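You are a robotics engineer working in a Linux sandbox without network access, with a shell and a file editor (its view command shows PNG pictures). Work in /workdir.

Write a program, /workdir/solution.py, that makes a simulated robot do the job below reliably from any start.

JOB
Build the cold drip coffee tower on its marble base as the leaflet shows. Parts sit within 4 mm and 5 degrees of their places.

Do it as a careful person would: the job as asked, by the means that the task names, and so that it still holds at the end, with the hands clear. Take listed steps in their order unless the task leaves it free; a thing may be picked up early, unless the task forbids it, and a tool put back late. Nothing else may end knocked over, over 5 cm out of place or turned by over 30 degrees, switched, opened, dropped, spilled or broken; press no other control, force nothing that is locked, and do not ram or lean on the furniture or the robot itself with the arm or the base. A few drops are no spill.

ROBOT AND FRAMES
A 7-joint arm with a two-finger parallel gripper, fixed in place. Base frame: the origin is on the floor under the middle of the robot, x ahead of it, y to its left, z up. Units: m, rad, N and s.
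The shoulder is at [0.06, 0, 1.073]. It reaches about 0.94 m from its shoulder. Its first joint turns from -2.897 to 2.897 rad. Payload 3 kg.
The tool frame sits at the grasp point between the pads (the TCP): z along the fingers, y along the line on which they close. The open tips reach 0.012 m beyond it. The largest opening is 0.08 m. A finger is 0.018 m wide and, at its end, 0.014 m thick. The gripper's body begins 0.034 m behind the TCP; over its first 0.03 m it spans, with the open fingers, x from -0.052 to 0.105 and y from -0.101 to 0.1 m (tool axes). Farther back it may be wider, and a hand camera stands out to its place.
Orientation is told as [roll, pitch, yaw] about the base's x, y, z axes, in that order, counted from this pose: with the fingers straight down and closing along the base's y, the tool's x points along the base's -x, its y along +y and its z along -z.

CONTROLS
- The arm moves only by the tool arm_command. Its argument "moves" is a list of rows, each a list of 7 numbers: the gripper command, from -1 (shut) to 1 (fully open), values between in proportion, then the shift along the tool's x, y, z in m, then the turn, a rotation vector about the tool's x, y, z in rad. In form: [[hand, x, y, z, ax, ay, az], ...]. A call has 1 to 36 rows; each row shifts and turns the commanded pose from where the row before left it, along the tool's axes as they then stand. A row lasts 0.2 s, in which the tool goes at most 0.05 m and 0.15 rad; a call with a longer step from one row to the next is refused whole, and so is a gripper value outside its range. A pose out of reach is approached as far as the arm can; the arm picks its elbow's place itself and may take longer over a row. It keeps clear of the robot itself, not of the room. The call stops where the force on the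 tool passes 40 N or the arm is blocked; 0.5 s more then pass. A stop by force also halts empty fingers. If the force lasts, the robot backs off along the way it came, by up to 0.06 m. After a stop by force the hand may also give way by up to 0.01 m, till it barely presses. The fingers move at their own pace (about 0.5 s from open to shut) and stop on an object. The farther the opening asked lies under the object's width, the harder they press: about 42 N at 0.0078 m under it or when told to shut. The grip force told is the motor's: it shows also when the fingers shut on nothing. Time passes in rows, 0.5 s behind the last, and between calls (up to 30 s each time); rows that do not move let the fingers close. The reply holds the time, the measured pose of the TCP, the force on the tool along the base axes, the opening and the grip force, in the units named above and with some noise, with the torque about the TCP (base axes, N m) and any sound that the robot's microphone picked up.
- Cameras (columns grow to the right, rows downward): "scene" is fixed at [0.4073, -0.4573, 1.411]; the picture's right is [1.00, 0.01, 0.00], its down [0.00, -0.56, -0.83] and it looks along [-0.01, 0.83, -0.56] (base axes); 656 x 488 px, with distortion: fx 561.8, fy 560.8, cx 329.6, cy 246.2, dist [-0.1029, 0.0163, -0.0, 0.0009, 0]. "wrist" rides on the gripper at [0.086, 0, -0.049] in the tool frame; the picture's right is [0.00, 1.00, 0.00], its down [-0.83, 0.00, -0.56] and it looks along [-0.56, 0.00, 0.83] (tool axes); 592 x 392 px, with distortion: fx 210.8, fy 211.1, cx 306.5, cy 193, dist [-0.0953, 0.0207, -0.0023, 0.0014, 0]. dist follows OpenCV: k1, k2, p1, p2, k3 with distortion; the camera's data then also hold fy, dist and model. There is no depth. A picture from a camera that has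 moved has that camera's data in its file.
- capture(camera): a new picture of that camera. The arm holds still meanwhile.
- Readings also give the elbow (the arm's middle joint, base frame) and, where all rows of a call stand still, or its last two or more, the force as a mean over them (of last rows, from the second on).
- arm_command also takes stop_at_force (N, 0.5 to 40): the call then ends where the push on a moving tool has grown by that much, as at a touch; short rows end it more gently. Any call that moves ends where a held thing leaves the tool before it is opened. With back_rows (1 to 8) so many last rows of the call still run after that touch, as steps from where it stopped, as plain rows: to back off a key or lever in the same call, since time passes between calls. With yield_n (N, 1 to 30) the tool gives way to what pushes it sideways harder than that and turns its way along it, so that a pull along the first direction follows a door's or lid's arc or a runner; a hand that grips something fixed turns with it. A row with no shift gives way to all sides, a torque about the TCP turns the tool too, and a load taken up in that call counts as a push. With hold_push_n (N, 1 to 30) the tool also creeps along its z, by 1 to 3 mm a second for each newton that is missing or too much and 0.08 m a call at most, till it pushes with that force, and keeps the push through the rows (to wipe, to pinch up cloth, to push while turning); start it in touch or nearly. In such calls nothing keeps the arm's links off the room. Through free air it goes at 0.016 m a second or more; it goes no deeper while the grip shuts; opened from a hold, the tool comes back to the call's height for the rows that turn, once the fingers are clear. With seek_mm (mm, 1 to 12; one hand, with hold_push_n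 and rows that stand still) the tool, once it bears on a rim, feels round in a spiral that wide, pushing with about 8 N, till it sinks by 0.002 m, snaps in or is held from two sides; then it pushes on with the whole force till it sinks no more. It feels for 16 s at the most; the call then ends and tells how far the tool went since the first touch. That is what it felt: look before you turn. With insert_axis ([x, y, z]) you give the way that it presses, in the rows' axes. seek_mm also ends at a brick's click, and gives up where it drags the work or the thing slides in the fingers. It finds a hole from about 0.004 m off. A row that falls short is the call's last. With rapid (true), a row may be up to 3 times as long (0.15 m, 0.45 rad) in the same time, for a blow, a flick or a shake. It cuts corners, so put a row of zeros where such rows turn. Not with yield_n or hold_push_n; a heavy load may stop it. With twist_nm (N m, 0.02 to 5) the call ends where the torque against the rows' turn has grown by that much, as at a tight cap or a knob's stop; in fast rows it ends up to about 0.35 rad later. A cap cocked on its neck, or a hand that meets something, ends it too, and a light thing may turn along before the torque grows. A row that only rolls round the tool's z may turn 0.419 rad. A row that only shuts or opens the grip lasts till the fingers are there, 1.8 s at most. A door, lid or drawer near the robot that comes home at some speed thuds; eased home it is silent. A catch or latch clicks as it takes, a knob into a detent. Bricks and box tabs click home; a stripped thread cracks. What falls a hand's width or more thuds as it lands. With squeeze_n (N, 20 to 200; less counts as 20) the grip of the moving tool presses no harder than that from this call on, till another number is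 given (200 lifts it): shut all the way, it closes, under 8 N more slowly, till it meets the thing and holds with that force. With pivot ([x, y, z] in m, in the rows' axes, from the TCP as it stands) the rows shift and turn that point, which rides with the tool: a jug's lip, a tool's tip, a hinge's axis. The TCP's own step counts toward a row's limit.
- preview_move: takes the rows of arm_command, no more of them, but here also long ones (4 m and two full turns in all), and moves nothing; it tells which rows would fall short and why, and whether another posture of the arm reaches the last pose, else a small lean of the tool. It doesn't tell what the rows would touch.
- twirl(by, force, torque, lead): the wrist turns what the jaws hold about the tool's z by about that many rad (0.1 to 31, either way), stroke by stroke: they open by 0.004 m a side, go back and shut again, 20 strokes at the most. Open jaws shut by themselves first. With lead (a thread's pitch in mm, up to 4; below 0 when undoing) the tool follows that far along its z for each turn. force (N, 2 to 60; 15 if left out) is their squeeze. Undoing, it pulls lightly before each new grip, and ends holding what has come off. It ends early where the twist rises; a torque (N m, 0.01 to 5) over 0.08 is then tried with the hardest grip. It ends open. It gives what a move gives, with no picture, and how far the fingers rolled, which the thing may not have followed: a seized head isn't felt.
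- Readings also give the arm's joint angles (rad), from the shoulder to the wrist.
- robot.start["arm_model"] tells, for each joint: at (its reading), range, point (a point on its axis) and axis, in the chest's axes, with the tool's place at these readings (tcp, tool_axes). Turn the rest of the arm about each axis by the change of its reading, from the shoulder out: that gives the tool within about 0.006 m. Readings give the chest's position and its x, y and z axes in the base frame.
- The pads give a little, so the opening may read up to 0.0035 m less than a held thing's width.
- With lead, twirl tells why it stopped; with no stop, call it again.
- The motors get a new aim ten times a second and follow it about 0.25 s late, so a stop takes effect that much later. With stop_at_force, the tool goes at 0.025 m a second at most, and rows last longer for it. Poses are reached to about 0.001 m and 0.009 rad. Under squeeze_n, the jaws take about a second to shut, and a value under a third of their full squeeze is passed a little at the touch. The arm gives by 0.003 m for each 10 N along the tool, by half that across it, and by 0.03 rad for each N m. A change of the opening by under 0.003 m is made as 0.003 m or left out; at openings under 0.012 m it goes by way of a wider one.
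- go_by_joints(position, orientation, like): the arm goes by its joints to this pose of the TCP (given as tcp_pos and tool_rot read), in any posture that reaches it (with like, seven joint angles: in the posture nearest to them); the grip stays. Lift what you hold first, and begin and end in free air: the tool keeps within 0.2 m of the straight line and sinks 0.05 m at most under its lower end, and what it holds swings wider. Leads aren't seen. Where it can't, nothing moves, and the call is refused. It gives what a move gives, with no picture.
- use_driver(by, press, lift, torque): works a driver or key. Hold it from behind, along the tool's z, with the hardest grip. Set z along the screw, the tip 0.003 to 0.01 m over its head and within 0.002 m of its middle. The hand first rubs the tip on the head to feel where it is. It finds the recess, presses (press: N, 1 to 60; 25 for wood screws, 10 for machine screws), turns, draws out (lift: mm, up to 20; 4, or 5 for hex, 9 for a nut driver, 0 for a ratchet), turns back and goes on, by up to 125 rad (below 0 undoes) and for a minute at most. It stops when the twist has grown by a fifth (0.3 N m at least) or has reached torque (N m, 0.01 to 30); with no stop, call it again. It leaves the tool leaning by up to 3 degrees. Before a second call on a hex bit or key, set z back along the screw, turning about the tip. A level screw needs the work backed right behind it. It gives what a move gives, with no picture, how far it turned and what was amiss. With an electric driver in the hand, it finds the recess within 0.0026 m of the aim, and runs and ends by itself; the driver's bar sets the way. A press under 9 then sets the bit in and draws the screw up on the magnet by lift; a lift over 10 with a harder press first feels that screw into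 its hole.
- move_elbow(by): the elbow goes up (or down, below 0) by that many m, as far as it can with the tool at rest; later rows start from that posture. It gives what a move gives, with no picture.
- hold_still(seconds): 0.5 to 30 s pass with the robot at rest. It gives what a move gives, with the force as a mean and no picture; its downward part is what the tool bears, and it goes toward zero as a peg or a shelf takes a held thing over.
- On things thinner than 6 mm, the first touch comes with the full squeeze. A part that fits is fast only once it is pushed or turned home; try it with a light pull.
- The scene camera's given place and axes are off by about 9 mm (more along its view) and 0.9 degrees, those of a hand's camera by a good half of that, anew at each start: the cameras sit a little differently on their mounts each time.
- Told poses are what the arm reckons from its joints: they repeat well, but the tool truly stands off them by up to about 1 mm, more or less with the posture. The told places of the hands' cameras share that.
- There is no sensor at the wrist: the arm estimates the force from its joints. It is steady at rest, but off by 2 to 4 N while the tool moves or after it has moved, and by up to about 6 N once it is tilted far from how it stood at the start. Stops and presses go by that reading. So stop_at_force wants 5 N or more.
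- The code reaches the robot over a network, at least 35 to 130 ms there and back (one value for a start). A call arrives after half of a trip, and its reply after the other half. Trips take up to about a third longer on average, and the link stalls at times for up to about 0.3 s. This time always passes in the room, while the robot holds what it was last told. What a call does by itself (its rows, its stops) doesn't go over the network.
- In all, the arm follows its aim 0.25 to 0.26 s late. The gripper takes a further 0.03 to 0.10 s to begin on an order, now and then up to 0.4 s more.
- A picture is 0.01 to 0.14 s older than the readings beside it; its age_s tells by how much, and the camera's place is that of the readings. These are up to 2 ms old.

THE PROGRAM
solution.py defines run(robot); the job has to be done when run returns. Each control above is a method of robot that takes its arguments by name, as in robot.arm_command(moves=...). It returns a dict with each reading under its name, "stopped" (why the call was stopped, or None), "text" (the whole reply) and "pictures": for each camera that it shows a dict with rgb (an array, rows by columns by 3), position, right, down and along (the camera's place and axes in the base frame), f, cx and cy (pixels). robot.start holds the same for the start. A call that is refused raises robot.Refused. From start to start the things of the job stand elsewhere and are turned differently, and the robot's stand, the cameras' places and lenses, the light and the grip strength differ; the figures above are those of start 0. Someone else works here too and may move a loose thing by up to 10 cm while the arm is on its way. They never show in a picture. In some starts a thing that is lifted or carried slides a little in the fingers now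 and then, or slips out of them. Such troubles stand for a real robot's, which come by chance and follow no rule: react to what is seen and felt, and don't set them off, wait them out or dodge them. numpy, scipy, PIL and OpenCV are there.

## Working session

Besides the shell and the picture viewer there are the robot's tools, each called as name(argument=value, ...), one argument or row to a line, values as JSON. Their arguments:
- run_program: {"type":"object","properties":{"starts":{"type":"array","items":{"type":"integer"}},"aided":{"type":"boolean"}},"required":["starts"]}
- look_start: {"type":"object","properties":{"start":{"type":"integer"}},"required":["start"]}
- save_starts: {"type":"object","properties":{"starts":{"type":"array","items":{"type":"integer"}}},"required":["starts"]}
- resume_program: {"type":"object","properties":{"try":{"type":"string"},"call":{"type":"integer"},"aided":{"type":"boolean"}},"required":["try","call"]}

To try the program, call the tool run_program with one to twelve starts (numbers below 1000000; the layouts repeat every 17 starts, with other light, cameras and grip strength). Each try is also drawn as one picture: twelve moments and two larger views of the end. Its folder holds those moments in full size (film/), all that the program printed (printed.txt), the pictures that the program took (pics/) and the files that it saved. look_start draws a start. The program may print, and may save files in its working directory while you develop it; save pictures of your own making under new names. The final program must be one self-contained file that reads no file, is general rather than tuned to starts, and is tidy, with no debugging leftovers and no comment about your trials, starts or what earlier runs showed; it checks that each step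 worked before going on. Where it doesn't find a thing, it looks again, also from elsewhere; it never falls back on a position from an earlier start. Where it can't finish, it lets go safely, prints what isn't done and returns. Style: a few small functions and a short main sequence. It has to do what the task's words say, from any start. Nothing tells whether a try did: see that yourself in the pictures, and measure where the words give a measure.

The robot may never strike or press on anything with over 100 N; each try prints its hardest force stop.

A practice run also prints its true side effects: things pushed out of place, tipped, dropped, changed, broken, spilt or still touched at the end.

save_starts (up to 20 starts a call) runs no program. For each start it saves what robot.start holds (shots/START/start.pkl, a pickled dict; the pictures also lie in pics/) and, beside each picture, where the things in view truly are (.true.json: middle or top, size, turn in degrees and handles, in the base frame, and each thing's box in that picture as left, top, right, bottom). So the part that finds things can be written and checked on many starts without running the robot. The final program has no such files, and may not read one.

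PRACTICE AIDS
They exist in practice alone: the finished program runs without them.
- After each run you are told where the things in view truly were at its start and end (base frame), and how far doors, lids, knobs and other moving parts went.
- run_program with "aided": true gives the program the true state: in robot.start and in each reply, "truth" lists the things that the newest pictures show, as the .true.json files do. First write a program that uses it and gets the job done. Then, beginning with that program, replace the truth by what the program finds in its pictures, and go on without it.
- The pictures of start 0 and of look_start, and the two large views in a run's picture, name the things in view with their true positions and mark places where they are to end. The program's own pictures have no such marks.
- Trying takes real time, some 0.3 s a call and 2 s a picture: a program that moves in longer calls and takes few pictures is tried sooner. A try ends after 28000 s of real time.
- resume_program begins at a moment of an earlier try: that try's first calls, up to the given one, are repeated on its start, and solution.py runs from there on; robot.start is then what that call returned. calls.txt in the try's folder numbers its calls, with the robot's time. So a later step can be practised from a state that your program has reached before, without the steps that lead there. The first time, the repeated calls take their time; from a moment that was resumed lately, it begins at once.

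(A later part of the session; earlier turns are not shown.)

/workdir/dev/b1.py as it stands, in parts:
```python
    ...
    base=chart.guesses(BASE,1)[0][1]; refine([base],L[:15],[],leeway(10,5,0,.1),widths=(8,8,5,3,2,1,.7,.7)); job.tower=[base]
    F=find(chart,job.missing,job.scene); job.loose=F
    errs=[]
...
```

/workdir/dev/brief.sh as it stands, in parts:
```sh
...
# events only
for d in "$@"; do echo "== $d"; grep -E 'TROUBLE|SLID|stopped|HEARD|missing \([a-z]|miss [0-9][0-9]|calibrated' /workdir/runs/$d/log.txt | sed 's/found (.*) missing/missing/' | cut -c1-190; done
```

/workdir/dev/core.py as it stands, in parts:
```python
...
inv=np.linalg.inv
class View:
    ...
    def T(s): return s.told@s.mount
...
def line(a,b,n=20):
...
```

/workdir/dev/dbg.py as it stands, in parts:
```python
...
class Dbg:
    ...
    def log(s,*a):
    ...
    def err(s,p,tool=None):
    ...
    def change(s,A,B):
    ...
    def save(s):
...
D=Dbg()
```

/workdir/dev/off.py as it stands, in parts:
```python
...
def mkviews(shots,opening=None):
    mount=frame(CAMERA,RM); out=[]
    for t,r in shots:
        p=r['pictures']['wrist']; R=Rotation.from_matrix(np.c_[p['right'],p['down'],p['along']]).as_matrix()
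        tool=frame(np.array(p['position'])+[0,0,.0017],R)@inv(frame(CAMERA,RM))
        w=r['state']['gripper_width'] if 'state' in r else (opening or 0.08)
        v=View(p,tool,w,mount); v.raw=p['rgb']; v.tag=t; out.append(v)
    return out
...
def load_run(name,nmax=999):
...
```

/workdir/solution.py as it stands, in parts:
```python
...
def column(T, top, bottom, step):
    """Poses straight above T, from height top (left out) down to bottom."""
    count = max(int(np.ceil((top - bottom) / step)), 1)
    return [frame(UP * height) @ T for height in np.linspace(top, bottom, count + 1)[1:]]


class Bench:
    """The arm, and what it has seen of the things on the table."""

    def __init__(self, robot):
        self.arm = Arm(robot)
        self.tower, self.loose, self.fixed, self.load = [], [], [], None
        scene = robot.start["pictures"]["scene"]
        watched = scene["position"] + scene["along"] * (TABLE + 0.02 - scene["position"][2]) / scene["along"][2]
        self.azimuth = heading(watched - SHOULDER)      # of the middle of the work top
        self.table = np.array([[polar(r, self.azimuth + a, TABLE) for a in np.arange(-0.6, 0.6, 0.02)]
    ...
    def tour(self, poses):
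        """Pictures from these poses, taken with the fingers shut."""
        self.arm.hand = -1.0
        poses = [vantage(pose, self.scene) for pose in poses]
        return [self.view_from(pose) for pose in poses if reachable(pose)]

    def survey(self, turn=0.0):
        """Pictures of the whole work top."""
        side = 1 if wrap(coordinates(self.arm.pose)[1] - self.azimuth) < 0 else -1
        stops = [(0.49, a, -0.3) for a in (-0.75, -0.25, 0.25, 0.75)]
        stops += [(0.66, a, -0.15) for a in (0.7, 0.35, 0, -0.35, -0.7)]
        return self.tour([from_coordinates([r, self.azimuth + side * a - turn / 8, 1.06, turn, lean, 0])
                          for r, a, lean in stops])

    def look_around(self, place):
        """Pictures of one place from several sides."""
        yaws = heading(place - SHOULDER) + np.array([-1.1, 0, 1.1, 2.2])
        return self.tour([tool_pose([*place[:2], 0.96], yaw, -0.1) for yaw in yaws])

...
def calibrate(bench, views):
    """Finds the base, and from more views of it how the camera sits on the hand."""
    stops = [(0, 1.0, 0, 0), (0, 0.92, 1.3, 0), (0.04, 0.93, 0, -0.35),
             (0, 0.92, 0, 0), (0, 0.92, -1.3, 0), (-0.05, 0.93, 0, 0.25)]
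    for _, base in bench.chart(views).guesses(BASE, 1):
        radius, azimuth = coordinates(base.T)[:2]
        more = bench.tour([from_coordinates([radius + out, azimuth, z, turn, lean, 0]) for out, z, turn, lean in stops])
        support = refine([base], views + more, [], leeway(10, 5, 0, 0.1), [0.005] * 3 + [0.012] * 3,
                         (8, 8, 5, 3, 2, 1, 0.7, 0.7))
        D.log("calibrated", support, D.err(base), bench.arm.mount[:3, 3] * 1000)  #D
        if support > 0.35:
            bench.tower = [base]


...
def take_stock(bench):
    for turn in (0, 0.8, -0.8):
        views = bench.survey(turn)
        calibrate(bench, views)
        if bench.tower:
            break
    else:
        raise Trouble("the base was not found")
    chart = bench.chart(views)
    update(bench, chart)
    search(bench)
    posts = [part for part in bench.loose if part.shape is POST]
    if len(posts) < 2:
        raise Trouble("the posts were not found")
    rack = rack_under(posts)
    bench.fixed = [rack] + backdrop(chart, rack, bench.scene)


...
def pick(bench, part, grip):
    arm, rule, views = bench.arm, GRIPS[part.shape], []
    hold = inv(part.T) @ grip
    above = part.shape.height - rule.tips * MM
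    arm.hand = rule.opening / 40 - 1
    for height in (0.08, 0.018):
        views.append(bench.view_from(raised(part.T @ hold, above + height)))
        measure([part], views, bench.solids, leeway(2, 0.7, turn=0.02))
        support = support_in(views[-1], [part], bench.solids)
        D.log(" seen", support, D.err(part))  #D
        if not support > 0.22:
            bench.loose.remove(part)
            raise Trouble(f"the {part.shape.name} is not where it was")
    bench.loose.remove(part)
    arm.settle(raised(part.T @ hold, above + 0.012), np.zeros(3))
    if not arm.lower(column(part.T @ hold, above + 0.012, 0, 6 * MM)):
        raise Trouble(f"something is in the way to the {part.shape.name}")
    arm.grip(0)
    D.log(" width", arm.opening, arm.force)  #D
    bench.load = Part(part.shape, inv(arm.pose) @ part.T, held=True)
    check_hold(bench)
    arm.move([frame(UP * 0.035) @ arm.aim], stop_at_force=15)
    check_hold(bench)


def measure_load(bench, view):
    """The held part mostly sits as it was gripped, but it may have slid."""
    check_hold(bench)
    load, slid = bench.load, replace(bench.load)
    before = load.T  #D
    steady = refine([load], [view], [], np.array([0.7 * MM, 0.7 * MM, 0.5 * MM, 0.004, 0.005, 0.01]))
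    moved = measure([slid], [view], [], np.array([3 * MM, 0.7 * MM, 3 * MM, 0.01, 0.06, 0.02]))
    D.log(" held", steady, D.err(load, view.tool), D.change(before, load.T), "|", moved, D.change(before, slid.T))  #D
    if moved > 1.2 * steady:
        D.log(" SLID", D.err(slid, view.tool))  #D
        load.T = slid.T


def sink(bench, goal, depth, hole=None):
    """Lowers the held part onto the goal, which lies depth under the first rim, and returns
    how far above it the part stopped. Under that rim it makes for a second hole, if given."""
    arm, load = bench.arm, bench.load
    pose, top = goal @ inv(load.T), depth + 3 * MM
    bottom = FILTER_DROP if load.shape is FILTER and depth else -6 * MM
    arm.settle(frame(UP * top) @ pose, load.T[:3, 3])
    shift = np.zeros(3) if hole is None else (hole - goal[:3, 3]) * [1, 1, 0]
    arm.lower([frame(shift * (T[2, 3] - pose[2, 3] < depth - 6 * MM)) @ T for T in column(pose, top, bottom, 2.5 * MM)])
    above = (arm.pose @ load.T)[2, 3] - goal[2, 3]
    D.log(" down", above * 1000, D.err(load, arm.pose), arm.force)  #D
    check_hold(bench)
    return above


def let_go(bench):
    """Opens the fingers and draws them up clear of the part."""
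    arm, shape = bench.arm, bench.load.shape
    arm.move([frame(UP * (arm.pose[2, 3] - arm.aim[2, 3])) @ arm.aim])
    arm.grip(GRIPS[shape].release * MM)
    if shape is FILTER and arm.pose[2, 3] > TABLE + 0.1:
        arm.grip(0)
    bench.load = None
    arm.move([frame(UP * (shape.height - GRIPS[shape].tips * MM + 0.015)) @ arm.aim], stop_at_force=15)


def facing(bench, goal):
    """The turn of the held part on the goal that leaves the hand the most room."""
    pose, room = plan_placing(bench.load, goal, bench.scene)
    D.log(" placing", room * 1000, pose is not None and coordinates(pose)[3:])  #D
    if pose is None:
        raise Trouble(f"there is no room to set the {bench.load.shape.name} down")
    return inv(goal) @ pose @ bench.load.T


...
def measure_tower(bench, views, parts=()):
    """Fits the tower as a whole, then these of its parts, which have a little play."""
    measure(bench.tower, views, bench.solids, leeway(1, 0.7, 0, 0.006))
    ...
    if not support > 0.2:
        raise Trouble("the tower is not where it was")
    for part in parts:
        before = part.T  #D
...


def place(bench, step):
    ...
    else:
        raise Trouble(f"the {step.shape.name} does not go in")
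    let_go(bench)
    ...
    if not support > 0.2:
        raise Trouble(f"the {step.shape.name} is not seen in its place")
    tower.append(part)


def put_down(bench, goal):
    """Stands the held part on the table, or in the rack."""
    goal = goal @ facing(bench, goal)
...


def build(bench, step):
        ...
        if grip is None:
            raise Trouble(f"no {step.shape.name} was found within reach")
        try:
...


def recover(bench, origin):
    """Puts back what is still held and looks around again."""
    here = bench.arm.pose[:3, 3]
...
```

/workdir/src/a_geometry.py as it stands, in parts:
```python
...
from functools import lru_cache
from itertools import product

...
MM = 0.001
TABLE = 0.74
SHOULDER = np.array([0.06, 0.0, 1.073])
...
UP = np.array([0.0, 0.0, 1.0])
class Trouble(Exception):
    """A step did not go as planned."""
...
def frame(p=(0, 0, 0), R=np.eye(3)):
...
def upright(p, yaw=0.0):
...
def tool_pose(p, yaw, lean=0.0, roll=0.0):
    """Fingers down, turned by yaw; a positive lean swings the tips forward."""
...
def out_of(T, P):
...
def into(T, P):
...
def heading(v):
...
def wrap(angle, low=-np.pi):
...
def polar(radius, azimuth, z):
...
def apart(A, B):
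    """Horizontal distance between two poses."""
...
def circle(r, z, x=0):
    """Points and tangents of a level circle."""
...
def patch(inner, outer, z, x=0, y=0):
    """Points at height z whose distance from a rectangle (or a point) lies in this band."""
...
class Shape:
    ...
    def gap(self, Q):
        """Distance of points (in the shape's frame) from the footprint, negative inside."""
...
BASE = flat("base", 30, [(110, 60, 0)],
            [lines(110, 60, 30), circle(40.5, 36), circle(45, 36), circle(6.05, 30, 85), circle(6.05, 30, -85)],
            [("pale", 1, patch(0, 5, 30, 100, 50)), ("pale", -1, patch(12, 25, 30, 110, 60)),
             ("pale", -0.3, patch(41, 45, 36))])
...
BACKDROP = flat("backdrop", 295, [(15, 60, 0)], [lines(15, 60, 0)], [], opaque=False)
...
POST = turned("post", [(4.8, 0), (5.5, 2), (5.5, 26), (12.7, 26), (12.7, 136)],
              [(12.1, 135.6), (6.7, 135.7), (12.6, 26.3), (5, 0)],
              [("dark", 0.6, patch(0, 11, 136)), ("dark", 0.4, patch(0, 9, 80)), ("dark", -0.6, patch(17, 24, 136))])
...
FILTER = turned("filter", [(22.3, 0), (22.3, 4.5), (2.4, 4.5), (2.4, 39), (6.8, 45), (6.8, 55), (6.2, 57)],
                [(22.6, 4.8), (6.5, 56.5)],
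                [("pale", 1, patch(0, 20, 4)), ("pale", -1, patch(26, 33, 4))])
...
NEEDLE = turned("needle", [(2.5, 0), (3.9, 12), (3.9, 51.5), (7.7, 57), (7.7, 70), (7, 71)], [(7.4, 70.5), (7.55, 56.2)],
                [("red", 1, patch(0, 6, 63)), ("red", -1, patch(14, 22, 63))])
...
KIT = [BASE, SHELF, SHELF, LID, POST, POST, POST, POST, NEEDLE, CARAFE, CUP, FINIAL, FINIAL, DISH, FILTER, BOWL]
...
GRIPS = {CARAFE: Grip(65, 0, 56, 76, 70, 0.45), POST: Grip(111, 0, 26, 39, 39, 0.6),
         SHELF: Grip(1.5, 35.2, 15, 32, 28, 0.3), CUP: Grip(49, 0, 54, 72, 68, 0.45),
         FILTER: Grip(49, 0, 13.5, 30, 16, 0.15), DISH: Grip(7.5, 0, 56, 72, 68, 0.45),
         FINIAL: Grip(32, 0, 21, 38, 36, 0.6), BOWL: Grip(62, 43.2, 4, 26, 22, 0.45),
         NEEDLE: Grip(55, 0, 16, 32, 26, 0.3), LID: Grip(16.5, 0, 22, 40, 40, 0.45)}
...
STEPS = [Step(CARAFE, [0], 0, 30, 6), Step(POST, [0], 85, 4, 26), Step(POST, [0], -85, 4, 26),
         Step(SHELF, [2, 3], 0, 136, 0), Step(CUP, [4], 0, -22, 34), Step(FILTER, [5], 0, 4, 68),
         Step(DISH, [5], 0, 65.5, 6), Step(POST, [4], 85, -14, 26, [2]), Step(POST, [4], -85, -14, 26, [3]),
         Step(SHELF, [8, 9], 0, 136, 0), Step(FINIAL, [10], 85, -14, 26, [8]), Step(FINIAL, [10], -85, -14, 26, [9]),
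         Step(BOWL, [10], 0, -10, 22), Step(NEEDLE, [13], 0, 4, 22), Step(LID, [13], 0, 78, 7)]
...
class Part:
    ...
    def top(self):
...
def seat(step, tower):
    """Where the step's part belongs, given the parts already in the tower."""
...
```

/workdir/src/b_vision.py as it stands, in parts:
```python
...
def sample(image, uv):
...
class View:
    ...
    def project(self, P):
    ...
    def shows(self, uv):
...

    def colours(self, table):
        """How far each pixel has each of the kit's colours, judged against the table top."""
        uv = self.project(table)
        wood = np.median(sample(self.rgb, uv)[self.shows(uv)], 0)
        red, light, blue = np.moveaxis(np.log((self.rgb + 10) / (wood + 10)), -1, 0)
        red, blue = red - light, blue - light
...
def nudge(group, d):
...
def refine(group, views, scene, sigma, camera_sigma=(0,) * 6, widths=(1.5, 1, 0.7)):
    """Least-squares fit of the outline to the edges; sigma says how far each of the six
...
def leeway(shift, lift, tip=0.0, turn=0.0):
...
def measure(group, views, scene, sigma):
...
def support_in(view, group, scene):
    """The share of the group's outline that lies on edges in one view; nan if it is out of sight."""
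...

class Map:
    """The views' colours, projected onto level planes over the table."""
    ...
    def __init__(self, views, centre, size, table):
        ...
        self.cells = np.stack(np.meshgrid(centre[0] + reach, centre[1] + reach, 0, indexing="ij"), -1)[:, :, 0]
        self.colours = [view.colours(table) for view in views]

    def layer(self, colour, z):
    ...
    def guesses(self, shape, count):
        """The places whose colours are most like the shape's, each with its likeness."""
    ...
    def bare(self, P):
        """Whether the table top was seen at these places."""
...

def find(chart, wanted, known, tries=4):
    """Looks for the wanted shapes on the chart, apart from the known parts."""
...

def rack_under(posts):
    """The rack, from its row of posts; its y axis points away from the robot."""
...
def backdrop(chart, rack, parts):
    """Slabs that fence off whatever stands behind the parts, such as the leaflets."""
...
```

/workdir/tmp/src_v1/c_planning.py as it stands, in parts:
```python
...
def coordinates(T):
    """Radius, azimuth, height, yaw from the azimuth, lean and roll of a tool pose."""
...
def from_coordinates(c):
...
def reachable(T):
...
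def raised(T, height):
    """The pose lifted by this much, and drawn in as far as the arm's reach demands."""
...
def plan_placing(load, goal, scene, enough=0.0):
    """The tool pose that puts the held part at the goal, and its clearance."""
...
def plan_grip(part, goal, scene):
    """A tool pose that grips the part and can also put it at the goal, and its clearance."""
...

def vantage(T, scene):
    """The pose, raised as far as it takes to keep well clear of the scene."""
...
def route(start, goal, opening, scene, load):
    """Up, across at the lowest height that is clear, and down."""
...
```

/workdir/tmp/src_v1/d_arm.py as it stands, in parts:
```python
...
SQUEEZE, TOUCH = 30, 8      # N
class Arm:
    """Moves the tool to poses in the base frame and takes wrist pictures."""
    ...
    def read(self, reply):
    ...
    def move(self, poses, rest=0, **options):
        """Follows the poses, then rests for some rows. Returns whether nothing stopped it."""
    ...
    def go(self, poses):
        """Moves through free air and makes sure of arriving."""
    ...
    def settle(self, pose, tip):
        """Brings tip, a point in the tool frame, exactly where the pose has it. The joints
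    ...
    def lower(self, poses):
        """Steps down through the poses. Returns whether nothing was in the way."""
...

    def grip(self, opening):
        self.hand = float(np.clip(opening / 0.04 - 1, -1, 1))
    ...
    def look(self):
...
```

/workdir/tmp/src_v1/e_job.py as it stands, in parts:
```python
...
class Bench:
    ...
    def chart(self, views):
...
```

```bash
cd /workdir; python3 - <<'E'
def edit(p,pairs):
    s=open(p).read()
    for a,b in pairs:
        assert s.count(a)==1,(s.count(a),a)
        s=s.replace(a,b)
    open(p,'w').write(s)
edit('src/a_geometry.py',[("from itertools import product","from itertools import combinations, product")])
edit('src/b_vision.py',[
('''    def colours(self, table):
        """How far each pixel has each of the kit's colours, judged against the table top."""
        uv = self.project(table)
        wood = np.median(sample(self.rgb, uv)[self.shows(uv)], 0)
''','''    def pixels(self, P):
        uv = self.project(P)
        return sample(self.rgb, uv)[self.shows(uv)]

    def colours(self, wood):
        """How far each pixel has each of the kit's colours, judged against the table's."""
'''),
('''        self.colours = [view.colours(table) for view in views]
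''','''        wood = np.median(np.vstack([view.pixels(table) for view in views]), 0)
        self.colours = [view.colours(wood) for view in views]
'''),
('''class Map:''','''def evidence(group, views, scene):
    """Measures the group in the nearest views. Returns its support, which two of them must share."""
    views = sorted(views, key=lambda view: apart(view.camera, group[0].T))[:5]
    overall = measure(group, views, scene, leeway(4, 1, turn=0.04))
    singles = np.nan_to_num([support_in(view, group, scene) for view in views])
    return min(np.nan_to_num(overall), np.sort(singles)[-2])


class Map:'''),
])
s=open('src/b_vision.py').read()
a=s.index('def find('); b=s.index('def rack_under')
s=s[:a]+'''def find(chart, wanted, known):
    """Looks for the wanted shapes on the chart, apart from the known parts."""
    def vacant(part, others):
        return all(p.shape.gap(into(p.T, part.T[:3, 3])) > part.shape.blocks[0, 2] / 2 for p in others)

    found = []
    for shape in dict.fromkeys(wanted):
        for likeness, part in chart.guesses(shape, 3 * KIT.count(shape) + 3):
            if vacant(part, known) and (support := evidence([part], chart.views, known)) > 0.25:
                found.append((support * likeness, part))
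    parts, wanted = [], list(wanted)
    for _, part in sorted(found, key=lambda item: -item[0]):
        if part.shape in wanted and vacant(part, parts):
            wanted.remove(part.shape)
            parts.append(part)
    return parts


'''+s[b:]
open('src/b_vision.py','w').write(s)
E
cd dev; sed -i 's/F=find(chart,job.missing,job.scene)/F=find(chart,job.missing,job.solids)/' b1.py; export OMP_NUM_THREADS=1; timeout 550 python3 b1.py 2>&1 | tail -30
```

```text
017_start34 9.8s missing [] worst [('cup', '<0.9 -0.5 0.8>'), ('lid', '<0.2 -0.8 0.4>')]
017_start35 9.5s missing [] worst [('lid', '<1.1 -1.0 0.3>'), ('post', '<0.9 -0.9 -0.5>')]
017_start36 10.1s missing [] worst [('lid', '<-1.3 -1.3 0.2>'), ('shelf', '<-1.1 0.5 -0.4 y-0.2>')]
017_start37 9.4s missing [] worst [('post', '<-0.8 -1.1 -0.7>'), ('bowl', '<0.7 -1.1 0.6>')]
017_start38 9.4s missing [] worst [('lid', '<-0.3 -0.8 1.9>'), ('post', '<0.4 -0.6 -0.0>')]
017_start39 9.6s missing [] worst [('finial', '<0.1 -1.4 0.3>'), ('bowl', '<0.6 -1.1 1.3>')]
017_start40 9.4s missing [] worst [('bowl', '<1.5 -2.1 1.3>'), ('lid', '<2.2 -0.8 0.6>')]
017_start41 9.0s missing [] worst [('post', '<-0.7 -1.1 0.2>'), ('cup', '<1.1 -0.2 0.2>')]
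017_start42 9.3s missing [] worst [('finial', '<0.0 1.0 -0.2>'), ('cup', '<-0.1 0.8 -0.0>')]
017_start43 9.5s missing [] worst [('finial', '<0.6 -0.9 1.2>'), ('shelf', '<0.4 -0.9 0.3 y-0.4>')]
017_start44 9.1s missing [] worst [('shelf', '<-0.9 0.7 0.0 y-0.4>'), ('bowl', '<0.2 -0.9 0.6>')]
017_start45 8.7s missing [] worst [('post', '<-0.7 0.5 0.2>'), ('finial', '<-0.8 0.2 0.6>')]
015_start13 9.8s missing [] worst [('needle', '<0.4 1.6 0.1>'), ('finial', '<1.0 1.0 -0.8>')]
015_start14 8.3s missing [] worst [('finial', '<0.8 -0.6 0.0>'), ('shelf', '<0.9 0.2 0.1 y0.4>')]
016_start1 8.4s missing [] worst [('post', '<0.5 -1.2 -0.1>'), ('cup', '<1.2 -0.0 -0.2>')]
016_start2 8.0s missing [] worst [('finial', '<-0.5 -0.7 0.2>'), ('post', '<-0.6 -0.5 -1.4>')]
016_start3 8.5s missing [] worst [('filter', '<0.0 -1.2 1.3>'), ('bowl', '<-0.3 -0.9 0.3>')]
016_start4 7.9s missing [] worst [('lid', '<-1.2 -0.4 0.4>'), ('carafe', '<-0.7 0.7 -0.2>')]
```

```bash
cd /workdir; cat > src/e_job.py <<'E'


# ---------------------------------------------------------------- taking stock

class Bench:
    """The arm, and what it has seen of the things on the table."""

    def __init__(self, robot):
        self.arm = Arm(robot)
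        self.tower, self.loose, self.fixed, self.spots = [], [], [], []
        self.load = self.origin = None                  # the held part, and where it was taken from
        scene = robot.start["pictures"]["scene"]
        watched = scene["position"] + scene["along"] * (TABLE + 0.02 - scene["position"][2]) / scene["along"][2]
        self.azimuth = heading(watched - SHOULDER)      # of the middle of the work top
        self.table = np.array([[polar(r, self.azimuth + a, TABLE) for a in np.arange(-0.6, 0.6, 0.02)]
                               for r in np.arange(0.42, 0.7, 0.01)])

    @property
    def scene(self):
        return self.tower + self.loose + self.fixed

    @property
    def parts(self):
        return self.tower + self.loose + ([self.load] if self.load else [])

    @property
    def missing(self):
        return list((Counter(KIT) - Counter(part.shape for part in self.parts)).elements())

    @property
    def steps_left(self):
        return STEPS[max(len(self.tower) - 1, 0):]

    def view_from(self, pose):
        self.arm.go(route(self.arm.pose, pose, round(self.arm.opening, 3), self.scene, self.load))
        return self.arm.look()

    def tour(self, poses):
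        """Pictures from these poses, taken with the fingers shut."""
        self.arm.hand = -1.0
        poses = [vantage(pose, self.scene) for pose in poses]
        return [self.view_from(pose) for pose in poses if reachable(pose)]

    def survey(self, turn=0.0):
        """Pictures of the whole work top."""
        side = 1 if wrap(coordinates(self.arm.pose)[1] - self.azimuth) < 0 else -1
        stops = [(0.49, a, -0.3) for a in (-0.75, -0.25, 0.25, 0.75)]
        stops += [(0.66, a, -0.15) for a in (0.7, 0.35, 0, -0.35, -0.7)]
        return self.tour([from_coordinates([r, self.azimuth + side * a - turn / 8, 1.06, turn, lean, 0])
                          for r, a, lean in stops])

    def look_around(self, place):
        """Pictures of one place from several sides."""
        yaws = heading(place - SHOULDER) + np.array([-1.1, 0, 1.1, 2.2])
        return self.tour([tool_pose([*place[:2], 0.96], yaw, -0.1) for yaw in yaws])

    def chart(self, views):
        return Map(views, polar(0.6, self.azimuth, 0), 0.66, self.table)


def calibrate(bench, views):
    """Finds the base, and from more views of it how the camera sits on the hand."""
    stops = [(0, 1.0, 0, 0), (0, 0.92, 1.3, 0), (0.04, 0.93, 0, -0.35),
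             (0, 0.92, 0, 0), (0, 0.92, -1.3, 0), (-0.05, 0.93, 0, 0.25)]
    for _, base in bench.chart(views).guesses(BASE, 1):
        radius, azimuth = coordinates(base.T)[:2]
        more = bench.tour([from_coordinates([radius + out, azimuth, z, turn, lean, 0]) for out, z, turn, lean in stops])
        support = refine([base], views + more, [], leeway(10, 5, 0, 0.1), [0.005] * 3 + [0.012] * 3,
                         (8, 8, 5, 3, 2, 1, 0.7, 0.7))
        D.log("calibrated", support, D.err(base), bench.arm.mount[:3, 3] * 1000)  #D
        if support > 0.35:
            bench.tower = [base]


def update(bench, chart):
    """Follows the base, should it have been shifted, and adds the missing parts that the chart shows."""
    for _, base in chart.guesses(BASE, 1):
        if apart(base.T, bench.tower[0].T) > 3 * MM:
            shift, moved = inv(bench.tower[0].T) @ base.T, [replace(part) for part in bench.tower]
            nudge(moved, [*shift[:2, 3], 0, 0, 0, wrap(2 * heading(shift[:, 0])) / 2])
            if evidence(moved, chart.views, bench.loose) > 0.3:
                bench.tower = moved
                D.log("tower followed", D.err(moved[0]))  #D
    found = find(chart, bench.missing, bench.parts)
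    bench.loose += found
    D.log("found", [(p.shape.name, D.err(p)) for p in found], "missing", [s.name for s in bench.missing])  #D


def search(bench):
    """Looks all over for what is missing, from two sides."""
    for turn in (0.8, -0.8):
        if bench.missing:
            update(bench, bench.chart(bench.survey(turn)))


def take_stock(bench):
    for turn in (0, 0.8, -0.8):
        views = bench.survey(turn)
        calibrate(bench, views)
        if bench.tower:
            break
    else:
        raise Trouble("the base was not found")
    chart = bench.chart(views)
    update(bench, chart)
    search(bench)
    posts = [part for part in bench.loose if part.shape is POST]
    if len(posts) < 2:
        raise Trouble("the posts were not found")
    rack = rack_under(posts)
    bench.fixed = [rack] + backdrop(chart, rack, bench.scene)
    bench.spots = bare_spots(chart, bench.loose)


# ---------------------------------------------------------------- handling a part

SIDESTEPS = [MM * r * np.array([np.cos(a), np.sin(a), 0]) for r, count in ((0, 2), (1, 4), (2, 6))
             for a in np.arange(count) * 2 * np.pi / count + r]
FILTER_DROP = 11 * MM       # the fingers have no room to take the filter any deeper into the cup


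def column(T, top, bottom, step):
    """Poses straight above T, from height top (left out) down to bottom."""
    count = max(int(np.ceil((top - bottom) / step)), 1)
    return [frame(UP * height) @ T for height in np.linspace(top, bottom, count + 1)[1:]]


def check_hold(bench):
    if bench.arm.opening < MM:
        raise Trouble(f"the {bench.load.shape.name} has slipped out of the fingers")


def pick(bench, part, grip):
    arm, rule, views = bench.arm, GRIPS[part.shape], []
    hold = inv(part.T) @ grip
    above = part.shape.height - rule.tips * MM
    arm.hand = rule.opening / 40 - 1
    for height in (0.08, 0.018):
        views.append(bench.view_from(raised(part.T @ hold, above + height)))
        measure([part], views, bench.parts, leeway(2, 0.7, turn=0.02))
        support = support_in(views[-1], [part], bench.parts)
        D.log(" seen", support, D.err(part))  #D
        if not support > 0.22:
            bench.loose.remove(part)
            raise Trouble(f"the {part.shape.name} is not where it was")
    bench.loose.remove(part)
    arm.settle(raised(part.T @ hold, above + 0.012), np.zeros(3))
    if not arm.lower(column(part.T @ hold, above + 0.012, 0, 6 * MM)):
        raise Trouble(f"something is in the way to the {part.shape.name}")
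    arm.grip(0)
    D.log(" width", arm.opening, arm.force)  #D
    if not max(rule.width - 5, 1) < arm.opening / MM < rule.width + 4:
        arm.grip(rule.opening * MM)
        raise Trouble(f"the fingers did not get the {part.shape.name}")
    bench.load, bench.origin = Part(part.shape, inv(arm.pose) @ part.T, held=True), part.T
    arm.rise(0.035)
    check_hold(bench)


def measure_load(bench, view):
    """The held part mostly sits as it was gripped, but it may have slid."""
    check_hold(bench)
    load, slid = bench.load, replace(bench.load)
    before = load.T  #D
    steady = refine([load], [view], [], np.array([0.7 * MM, 0.7 * MM, 0.5 * MM, 0.004, 0.005, 0.01]))
    moved = measure([slid], [view], [], np.array([3 * MM, 0.7 * MM, 3 * MM, 0.01, 0.06, 0.02]))
    D.log(" held", steady, D.err(load, view.tool), D.change(before, load.T), "|", moved, D.change(before, slid.T))  #D
    if moved > steady + 0.1:
        D.log(" SLID", D.err(slid, view.tool))  #D
        load.T = slid.T


def facing(bench, goal):
    """The turn of the held part on the goal that leaves the hand the most room."""
    pose, room = plan_placing(bench.load, goal, bench.scene)
    D.log(" placing", room * 1000, pose is not None and coordinates(pose)[3:])  #D
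    if pose is None:
        raise Trouble(f"there is no room to set the {bench.load.shape.name} down")
    return inv(goal) @ pose @ bench.load.T


def hover(bench, goal, height):
    view = bench.view_from(raised(goal @ inv(bench.load.T), height))
    measure_load(bench, view)
    return view


def sink(bench, goal, depth, hole=None):
    """Lowers the held part onto the goal, which lies depth under the first rim, and returns
    how far above it the part stopped. Under that rim it makes for a second hole, if given."""
    arm, load = bench.arm, bench.load
    pose, top = goal @ inv(load.T), depth + 3 * MM
    bottom = FILTER_DROP if load.shape is FILTER and depth else -6 * MM
    arm.settle(frame(UP * top) @ pose, load.T[:3, 3])
    shift = np.zeros(3) if hole is None else (hole - goal[:3, 3]) * [1, 1, 0]
    arm.lower([frame(shift * (T[2, 3] - pose[2, 3] < depth - 6 * MM)) @ T for T in column(pose, top, bottom, 2.5 * MM)])
    above = (arm.pose @ load.T)[2, 3] - goal[2, 3]
    D.log(" down", above * 1000, D.err(load, arm.pose), arm.force)  #D
    check_hold(bench)
    return above


def let_go(bench):
    """Opens the fingers and draws them up clear of the part."""
    arm, shape = bench.arm, bench.load.shape
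    arm.rise(arm.pose[2, 3] - arm.aim[2, 3])
    arm.grip(GRIPS[shape].release * MM)
    if shape is FILTER and arm.pose[2, 3] > TABLE + 0.1:
        arm.grip(0)
    bench.load = None
    arm.rise(shape.height - GRIPS[shape].tips * MM + 0.015)


def put_down(bench, goal):
    """Stands the held part on the table, or in the rack."""
    goal, shape = goal @ facing(bench, goal), bench.load.shape
    depth = 26 * MM if bench.fixed[0].shape.gap(into(bench.fixed[0].T, goal[:3, 3])) < 0 else 0
    for height in (0.04, 0.015):
        hover(bench, goal, depth + height)
    sink(bench, goal, depth)
    let_go(bench)
    bench.loose.append(Part(shape, goal))


# ---------------------------------------------------------------- the job

def measure_tower(bench, views, parts=()):
    """Fits the tower as a whole, then these of its parts, which have a little play."""
    measure(bench.tower, views, bench.parts, leeway(1, 0.7, 0, 0.006))
    support = support_in(views[-1], bench.tower, bench.parts)
    D.log(" tower", support, D.err(bench.tower[0]))  #D
    if not support > 0.2:
        raise Trouble("the tower is not where it was")
    for part in parts:
        before = part.T  #D
        refine([part], views, bench.parts, leeway(0.4, 0, 0, 0.005))
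        D.log(" under", part.shape.name, D.err(part), D.change(before, part.T))  #D


def set_in(bench, step):
    """Seats the held part in the tower, feeling around if it catches on a rim."""
    tower, depth = bench.tower, step.depth * MM
    spin = facing(bench, seat(step, tower))
    views = [hover(bench, seat(step, tower) @ spin, depth + 0.045)]
    measure_tower(bench, views)
    for sidestep in SIDESTEPS:
        views = [views[0], hover(bench, seat(step, tower) @ spin, depth + 0.009)]
        measure_tower(bench, views, [tower[i] for i in step.on + step.below])
        hole = tower[step.below[0]].T[:3, 3] + sidestep if step.below else None
        above = sink(bench, frame(sidestep) @ seat(step, tower) @ spin, depth, hole)
        if abs(above) < 3.5 * MM or step.shape is FILTER and above < 2 * FILTER_DROP:
            return let_go(bench)
        bench.arm.rise(depth + 0.009 - above)
    raise Trouble(f"the {step.shape.name} does not go in")


def inspect(bench, step, views):
    """Adds the step's part to the tower if the views show it in its place."""
    part = Part(step.shape, seat(step, bench.tower))
    measure(bench.tower, views, bench.parts + [part], leeway(1, 0.7, 0, 0.006))
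    part.T = seat(step, bench.tower)
    support = refine([part], views, bench.parts, leeway(0.6, 0, 0, 0.01))
    D.log(" placed", support, D.err(part), D.change(seat(step, bench.tower), part.T))  #D
    if support > 0.2:
        bench.tower.append(part)
    return support > 0.2


def build(bench, step):
    grip, room, part = choose(step.shape, seat(step, bench.tower), bench.loose, bench.tower + bench.fixed)
    D.log("STEP", len(bench.tower), step.shape.name, room * 1000, grip is not None and coordinates(grip)[3:5])  #D
    if grip is None:
        raise Trouble(f"no {step.shape.name} was found within reach")
    pick(bench, part, grip)
    set_in(bench, step)
    if not (inspect(bench, step, [bench.view_from(raised(bench.arm.pose, 0.02))])
            or inspect(bench, step, bench.look_around(bench.tower[0].T[:3, 3]))):
        raise Trouble(f"the {step.shape.name} is not seen in its place")


def make_room(bench):
    """Moves a part aside if the growing tower would put it out of the hand's reach."""
    least, part = tightest(bench.steps_left, bench.tower, bench.loose, bench.fixed)
    D.log("tightest", least * 1000, part and part.shape.name)  #D
    if least > 3 * MM:
        return
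    others = [p for p in bench.loose if p is not part]
    for spot in roomiest(bench.spots, bench.tower + others + bench.fixed, part.shape):
        grip, room = plan_grip(part, spot, bench.scene)
        then = tightest(bench.steps_left, bench.tower, others + [Part(part.shape, spot)], bench.fixed)[0]
        D.log(" spot", spot[:2, 3], room * 1000, then * 1000)  #D
        if min(room, then) > max(least, 0) + 2 * MM:
            D.log("STEP", 0, part.shape.name, "ASIDE")  #D
            pick(bench, part, grip)
            return put_down(bench, spot)


def recover(bench):
    """Puts back what is still held and looks around again."""
    arm, here = bench.arm, bench.arm.pose[:3, 3]
    if bench.load:
        arm.grip(0)
        if arm.opening > MM:
            put_down(bench, bench.origin)
    bench.load = None
    arm.rise(0.05)
    update(bench, bench.chart(bench.look_around(here)))
    search(bench)


def assemble(bench):
    """Works through the steps; after a setback it looks around and takes the step again."""
    setbacks, rehearsed = Counter(), False
    while bench.steps_left:
        try:
            if not rehearsed:
                recover(bench) if setbacks else None
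                make_room(bench)
                rehearsed = True
            build(bench, bench.steps_left[0])
        except Trouble as trouble:
            D.log("TROUBLE", trouble)  #D
            setbacks[len(bench.tower)] += 1
            rehearsed = False
            if setbacks[len(bench.tower)] > 4:
                raise


def run(robot):
    robot = D.wrap(robot)  #D
    bench = Bench(robot)
    try:
        take_stock(bench)
        assemble(bench)
    except (Trouble, robot.Refused) as trouble:
        print(f"Not done, because {trouble}: {', '.join(step.shape.name for step in bench.steps_left)}")
    finally:  #D
        D.save()  #D
    bench.arm.rise(0.05)
E
python3 - <<'E'
def edit(p,pairs):
    s=open(p).read()
    for a,b in pairs:
        assert s.count(a)==1,(s.count(a),a)
        s=s.replace(a,b)
    open(p,'w').write(s)
edit('/workdir/src/c_planning.py',[('''def vantage(''','''def choose(shape, goal, loose, rest):
    """Grip, clearance and part for that one of the loose parts of this shape which is best got at."""
    plans = [(*plan_grip(part, goal, loose + rest), part) for part in loose if part.shape is shape]
    return max(plans, key=lambda plan: plan[1], default=(None, -1.0, None))


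def tightest(steps, tower, loose, fixed):
    """Goes through the steps in thought. Of the parts that can stand on the table,
    returns the least clearance that one of them will have, and that part."""
    least = (np.inf, None)
    for step in steps:
        goal = seat(step, tower)
        _, room, part = choose(step.shape, goal, loose, tower + fixed)
        if part and room < least[0] and step.shape not in (POST, NEEDLE):
            least = (room, part)
        tower, loose = tower + [Part(step.shape, goal)], [p for p in loose if p is not part]
    return least


def roomiest(spots, scene, shape):
    """A few poses on these spots, well apart, where the shape stands farthest from all else."""
    poses = []
    for _ in range(5):
        gaps = np.min([part.shape.gap(into(part.T, spots)) for part in scene + [Part(shape, T) for T in poses]], 0)
        if len(spots) and gaps.max() > shape.blocks.sum(1).max() + 0.015:
            poses.append(upright(spots[gaps.argmax()]))
    return poses


def vantage(''')])
edit('/workdir/src/d_arm.py',[('''    def grip(self''','''    def rise(self, height):
        self.move([frame(UP * height) @ self.aim], stop_at_force=2 * TOUCH)

    def grip(self''')])
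open('/workdir/src/b_vision.py','a').write('''

def bare_spots(chart, parts):
    """Places between the parts where there is nothing on the table."""
    spots = np.array([[*(a.T + b.T)[:2, 3] / 2, TABLE] for a, b in combinations(parts, 2)])
    return spots[chart.bare(spots[:, None] + patch(0, 20, 0)).all(1)]
''')
E
cd dev; cat > p2.py <<'E'
from off import *
D.echo=True
for n in sys.argv[1].split(','):
    job,V,C=load_run(n,15); L=list(V.values()); sv=L[:9]; print(n)
    D.truth=[t for v in L for t in v.truth]
    chart=job.chart(sv); base=chart.guesses(BASE,1)[0][1]; refine([base],L[:15],[],leeway(10,5,0,.1),widths=(8,8,5,3,2,1,.7,.7)); job.tower=[base]
    job.loose=find(chart,job.missing,job.parts); rack=rack_under([p for p in job.loose if p.shape is POST])
    job.fixed=[rack]+backdrop(chart,rack,job.scene); job.spots=bare_spots(chart,job.loose)
    pick=put_down=lambda *a: None
    t0=time.process_time(); make_room(job); print('  t',round(time.process_time()-t0),len(job.spots))
    pickle.dump(([(p.shape.name,p.T) for p in job.scene],job.spots),open(job.dir+'/scene.pkl','wb'))
    im=np.ascontiguousarray((np.dstack([chart.layer('wood',0)]*3)*160).astype(np.uint8)); im=cv2.resize(im,None,fx=2,fy=2)
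    px=lambda P:((P-chart.cells[0,0])[...,1::-1]/chart.STEP*2).astype(int)
    for p in job.scene:
        for q in px(out_of(p.T,p.shape.edges[:,:3]*[1,1,0])): cv2.circle(im,tuple(map(int,q)),1,(0,0,255) if p.shape is BACKDROP else (0,255,0),-1)
    for q in px(job.spots): cv2.circle(im,tuple(map(int,q)),2,(255,80,0),-1)
    cv2.imwrite(f'../tmp/map_{n}.png',im[100:-100,100:-100])
E
export OMP_NUM_THREADS=1; timeout 560 python3 p2.py 017_start34,017_start39,017_start40,017_start41,017_start44,017_start45
```

```text
017_start34
-1 tightest -1000 finial
-1  spot [0.57 0.46] 12.4 14.6
-1 STEP 0 finial ASIDETraceback (most recent call last):
  File "/workdir/dev/p2.py", line 10, in <module>
    t0=time.process_time(); make_room(job); print('  t',round(time.process_time()-t0),len(job.spots))
                            ~~~~~~~~~^^^^^
  File "/workdir/src/e_job.py", line 294, in make_room
    pick(bench, part, grip)
    ~~~~^^^^^^^^^^^^^^^^^^^
  File "/workdir/src/e_job.py", line 139, in pick
    views.append(bench.view_from(raised(part.T @ hold, above + height)))
                 ~~~~~~~~~~~~~~~^^^^^^^^^^^^^^^^^^^^^^^^^^^^^^^^^^^^^^^
  File "/workdir/src/e_job.py", line 35, in view_from
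    self.arm.go(route(self.arm.pose, pose, round(self.arm.opening, 3), self.scene, self.load))
    ~~~~~~~~~~~^^^^^^^^^^^^^^^^^^^^^^^^^^^^^^^^^^^^^^^^^^^^^^^^^^^^^^^^^^^^^^^^^^^^^^^^^^^^^^^
  File "/workdir/src/d_arm.py", line 48, in go
    free = self.move(poses, rest=2)
  File "/workdir/src/d_arm.py", line 37, in move
    reply = self.robot.arm_command(moves=rows[first:first + 36], squeeze_n=SQUEEZE, **options)
            ^^^^^^^^^^^^^^^^^^^^^^
AttributeError: type object 'R' has no attribute 'arm_command'
```

```bash
cd /workdir/dev; sed -i 's/    pick=put_down=lambda \*a: None/    import off; off.pick=off.put_down=lambda *a: None/' p2.py; export OMP_NUM_THREADS=1; timeout 560 python3 p2.py 017_start34,017_start39,017_start40,017_start41,017_start44,017_start45; python3 -c "
import cv2,numpy as np
I=[cv2.resize(cv2.imread(f'../tmp/map_017_start{i}.png'),None,fx=.8,fy=.8,interpolation=cv2.INTER_AREA) for i in (34,39,40,41,44,45)]
cv2.imwrite('../tmp/a.png',np.vstack([np.hstack(I[:3]),np.hstack(I[3:])]))"
```

```text
017_start34
-1 tightest -1000 finial
-1  spot [0.57 0.46] 12.4 14.6
-1 STEP 0 finial ASIDE
  t 10 40
017_start39
-1 tightest -1000 finial
-1  spot [0.69 0.37] -1000 15
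-1  spot [0.53 0.46] -1000 15
-1  spot [0.59 0.44] -1000 14.1
-1  spot [0.51 0.03] -1000 15
-1  spot [0.59 0.01] -1000 14
  t 53 28
017_start40
-1 tightest 12.9 bowl
  t 7 33
017_start41
-1 tightest -1000 finial
-1  spot [0.41 0.53] 16.2 -1000
-1  spot [0.09 0.76] 0.727 14.7
-1  spot [0.36 0.38] 15.2 14.7
-1 STEP 0 finial ASIDE
  t 38 34
017_start44
-1 tightest -1000 finial
-1  spot [0.48 0.26] 24.2 13.8
-1 STEP 0 finial ASIDE
  t 18 34
017_start45
-1 tightest 15.1 finial
  t 8 30
```

View /workdir/tmp/a.png

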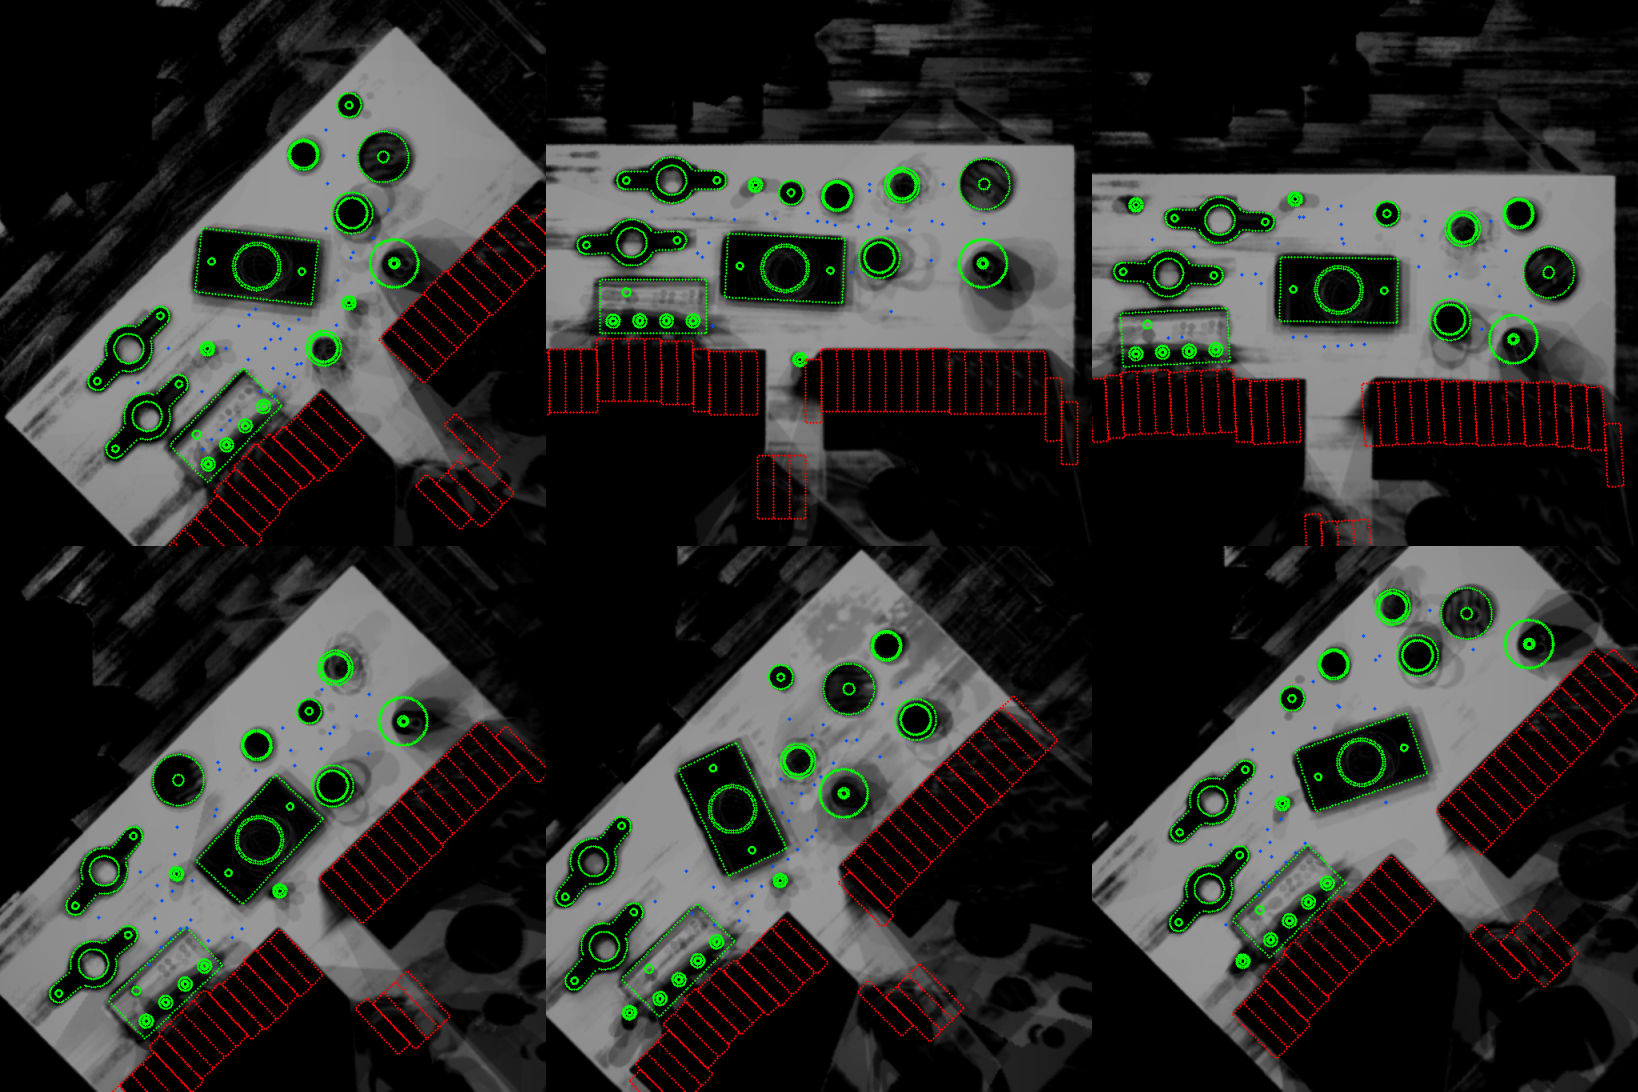

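```bash
cd /workdir/dev; ls ../runs/017_start39/pics | head -30; python3 -c "
import cv2,numpy as np,glob
F=sorted(glob.glob('../runs/017_start39/pics/*.png'))
sc=[f for f in F if 'scene' in f]; w=[f for f in F if 'wrist' in f]
a=cv2.resize(cv2.imread(sc[0]),None,fx=1.6,fy=1.6)[:784]; b=np.vstack([cv2.imread(w[i]) for i in (7,3)])
cv2.imwrite('../tmp/a.png',np.hstack([np.pad(a,((0,784-a.shape[0]),(0,0),(0,0))),b]))"
```

```text
000_scene.json
000_scene.png
000_wrist.json
000_wrist.png
002_wrist.json
002_wrist.png
005_wrist.json
005_wrist.png
007_wrist.json
007_wrist.png
010_wrist.json
010_wrist.png
012_wrist.json
012_wrist.png
014_wrist.json
014_wrist.png
017_wrist.json
017_wrist.png
019_wrist.json
019_wrist.png
022_wrist.json
022_wrist.png
025_wrist.json
025_wrist.png
027_wrist.json
027_wrist.png
030_wrist.json
030_wrist.png
032_wrist.json
032_wrist.png
```

View /workdir/tmp/a.png

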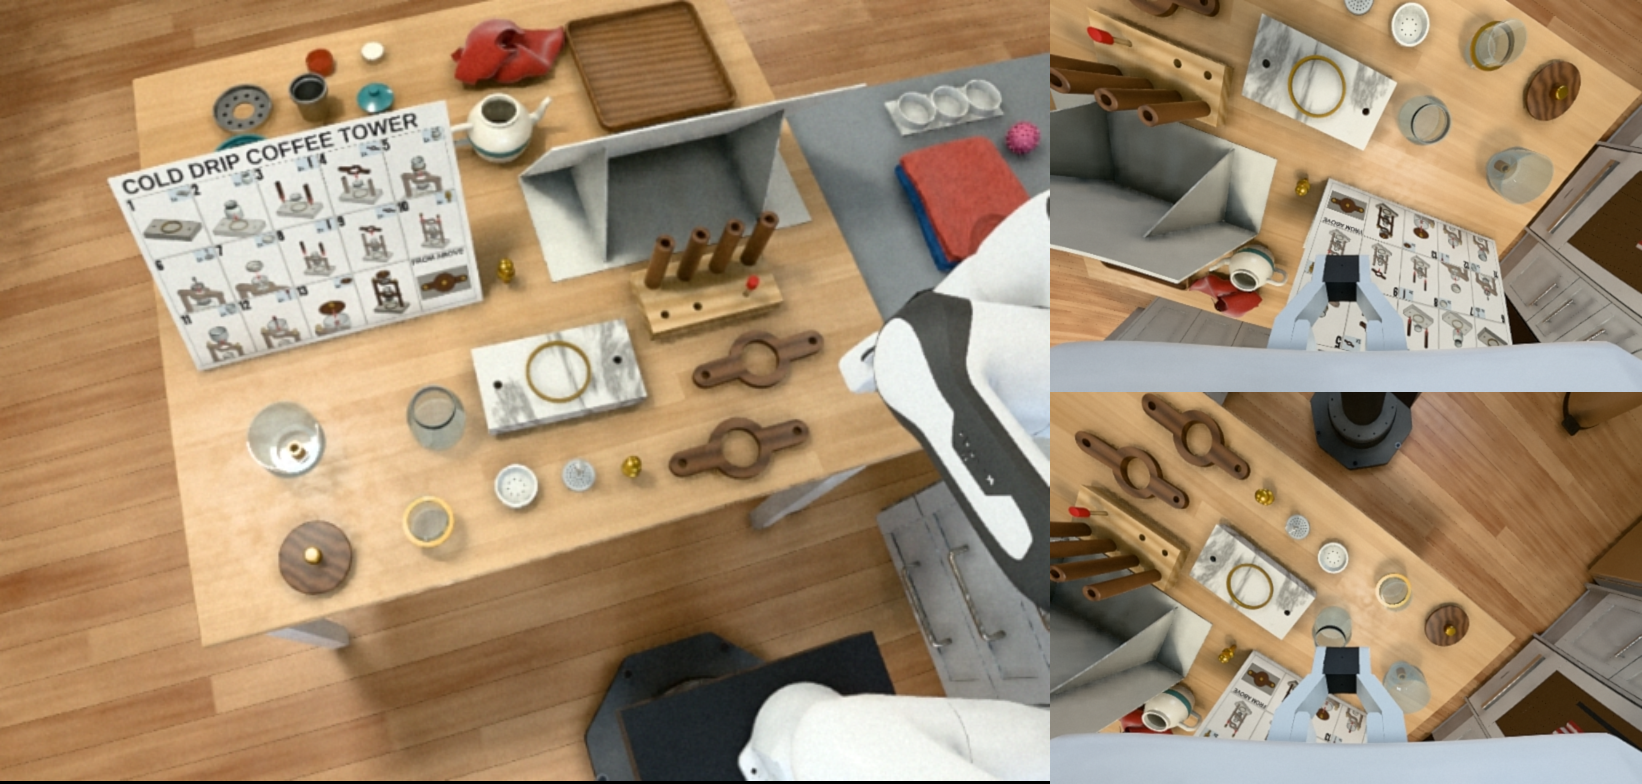

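```bash
cd /workdir/dev; cat > g1.py <<'E'
from off import *
job,V,C=load_run('017_start39',15); L=list(V.values())
ids=[int(a) for a in sys.argv[1].split(',')]
def grid(im):
    im=cv2.resize(np.ascontiguousarray(im[...,::-1]),None,fx=1.5,fy=1.5,interpolation=cv2.INTER_CUBIC)
    for x in range(0,592,50): cv2.putText(im,str(x),(int(x*1.5),10),0,.35,(255,0,0)); cv2.line(im,(int(x*1.5),0),(int(x*1.5),5),(255,0,0))
    return im
cv2.imwrite('../tmp/a.png',np.vstack([np.hstack([grid(L[i].raw) for i in ids[:2]]),np.hstack([grid(L[i].raw) for i in ids[2:]])]))
print([t['name'] for t in L[5].truth])
E
python3 g1.py 1,2,5,6
```

```text
['marble tower base', 'walnut post', 'walnut post', 'walnut post', 'walnut post', 'walnut ring shelf', 'brass finial', 'walnut ring shelf', 'brass finial', 'small glass carafe', 'glass grounds cup', 'steel filter disc', 'white drip dish', 'glass water bowl', 'red valve needle', 'walnut tower lid']
```

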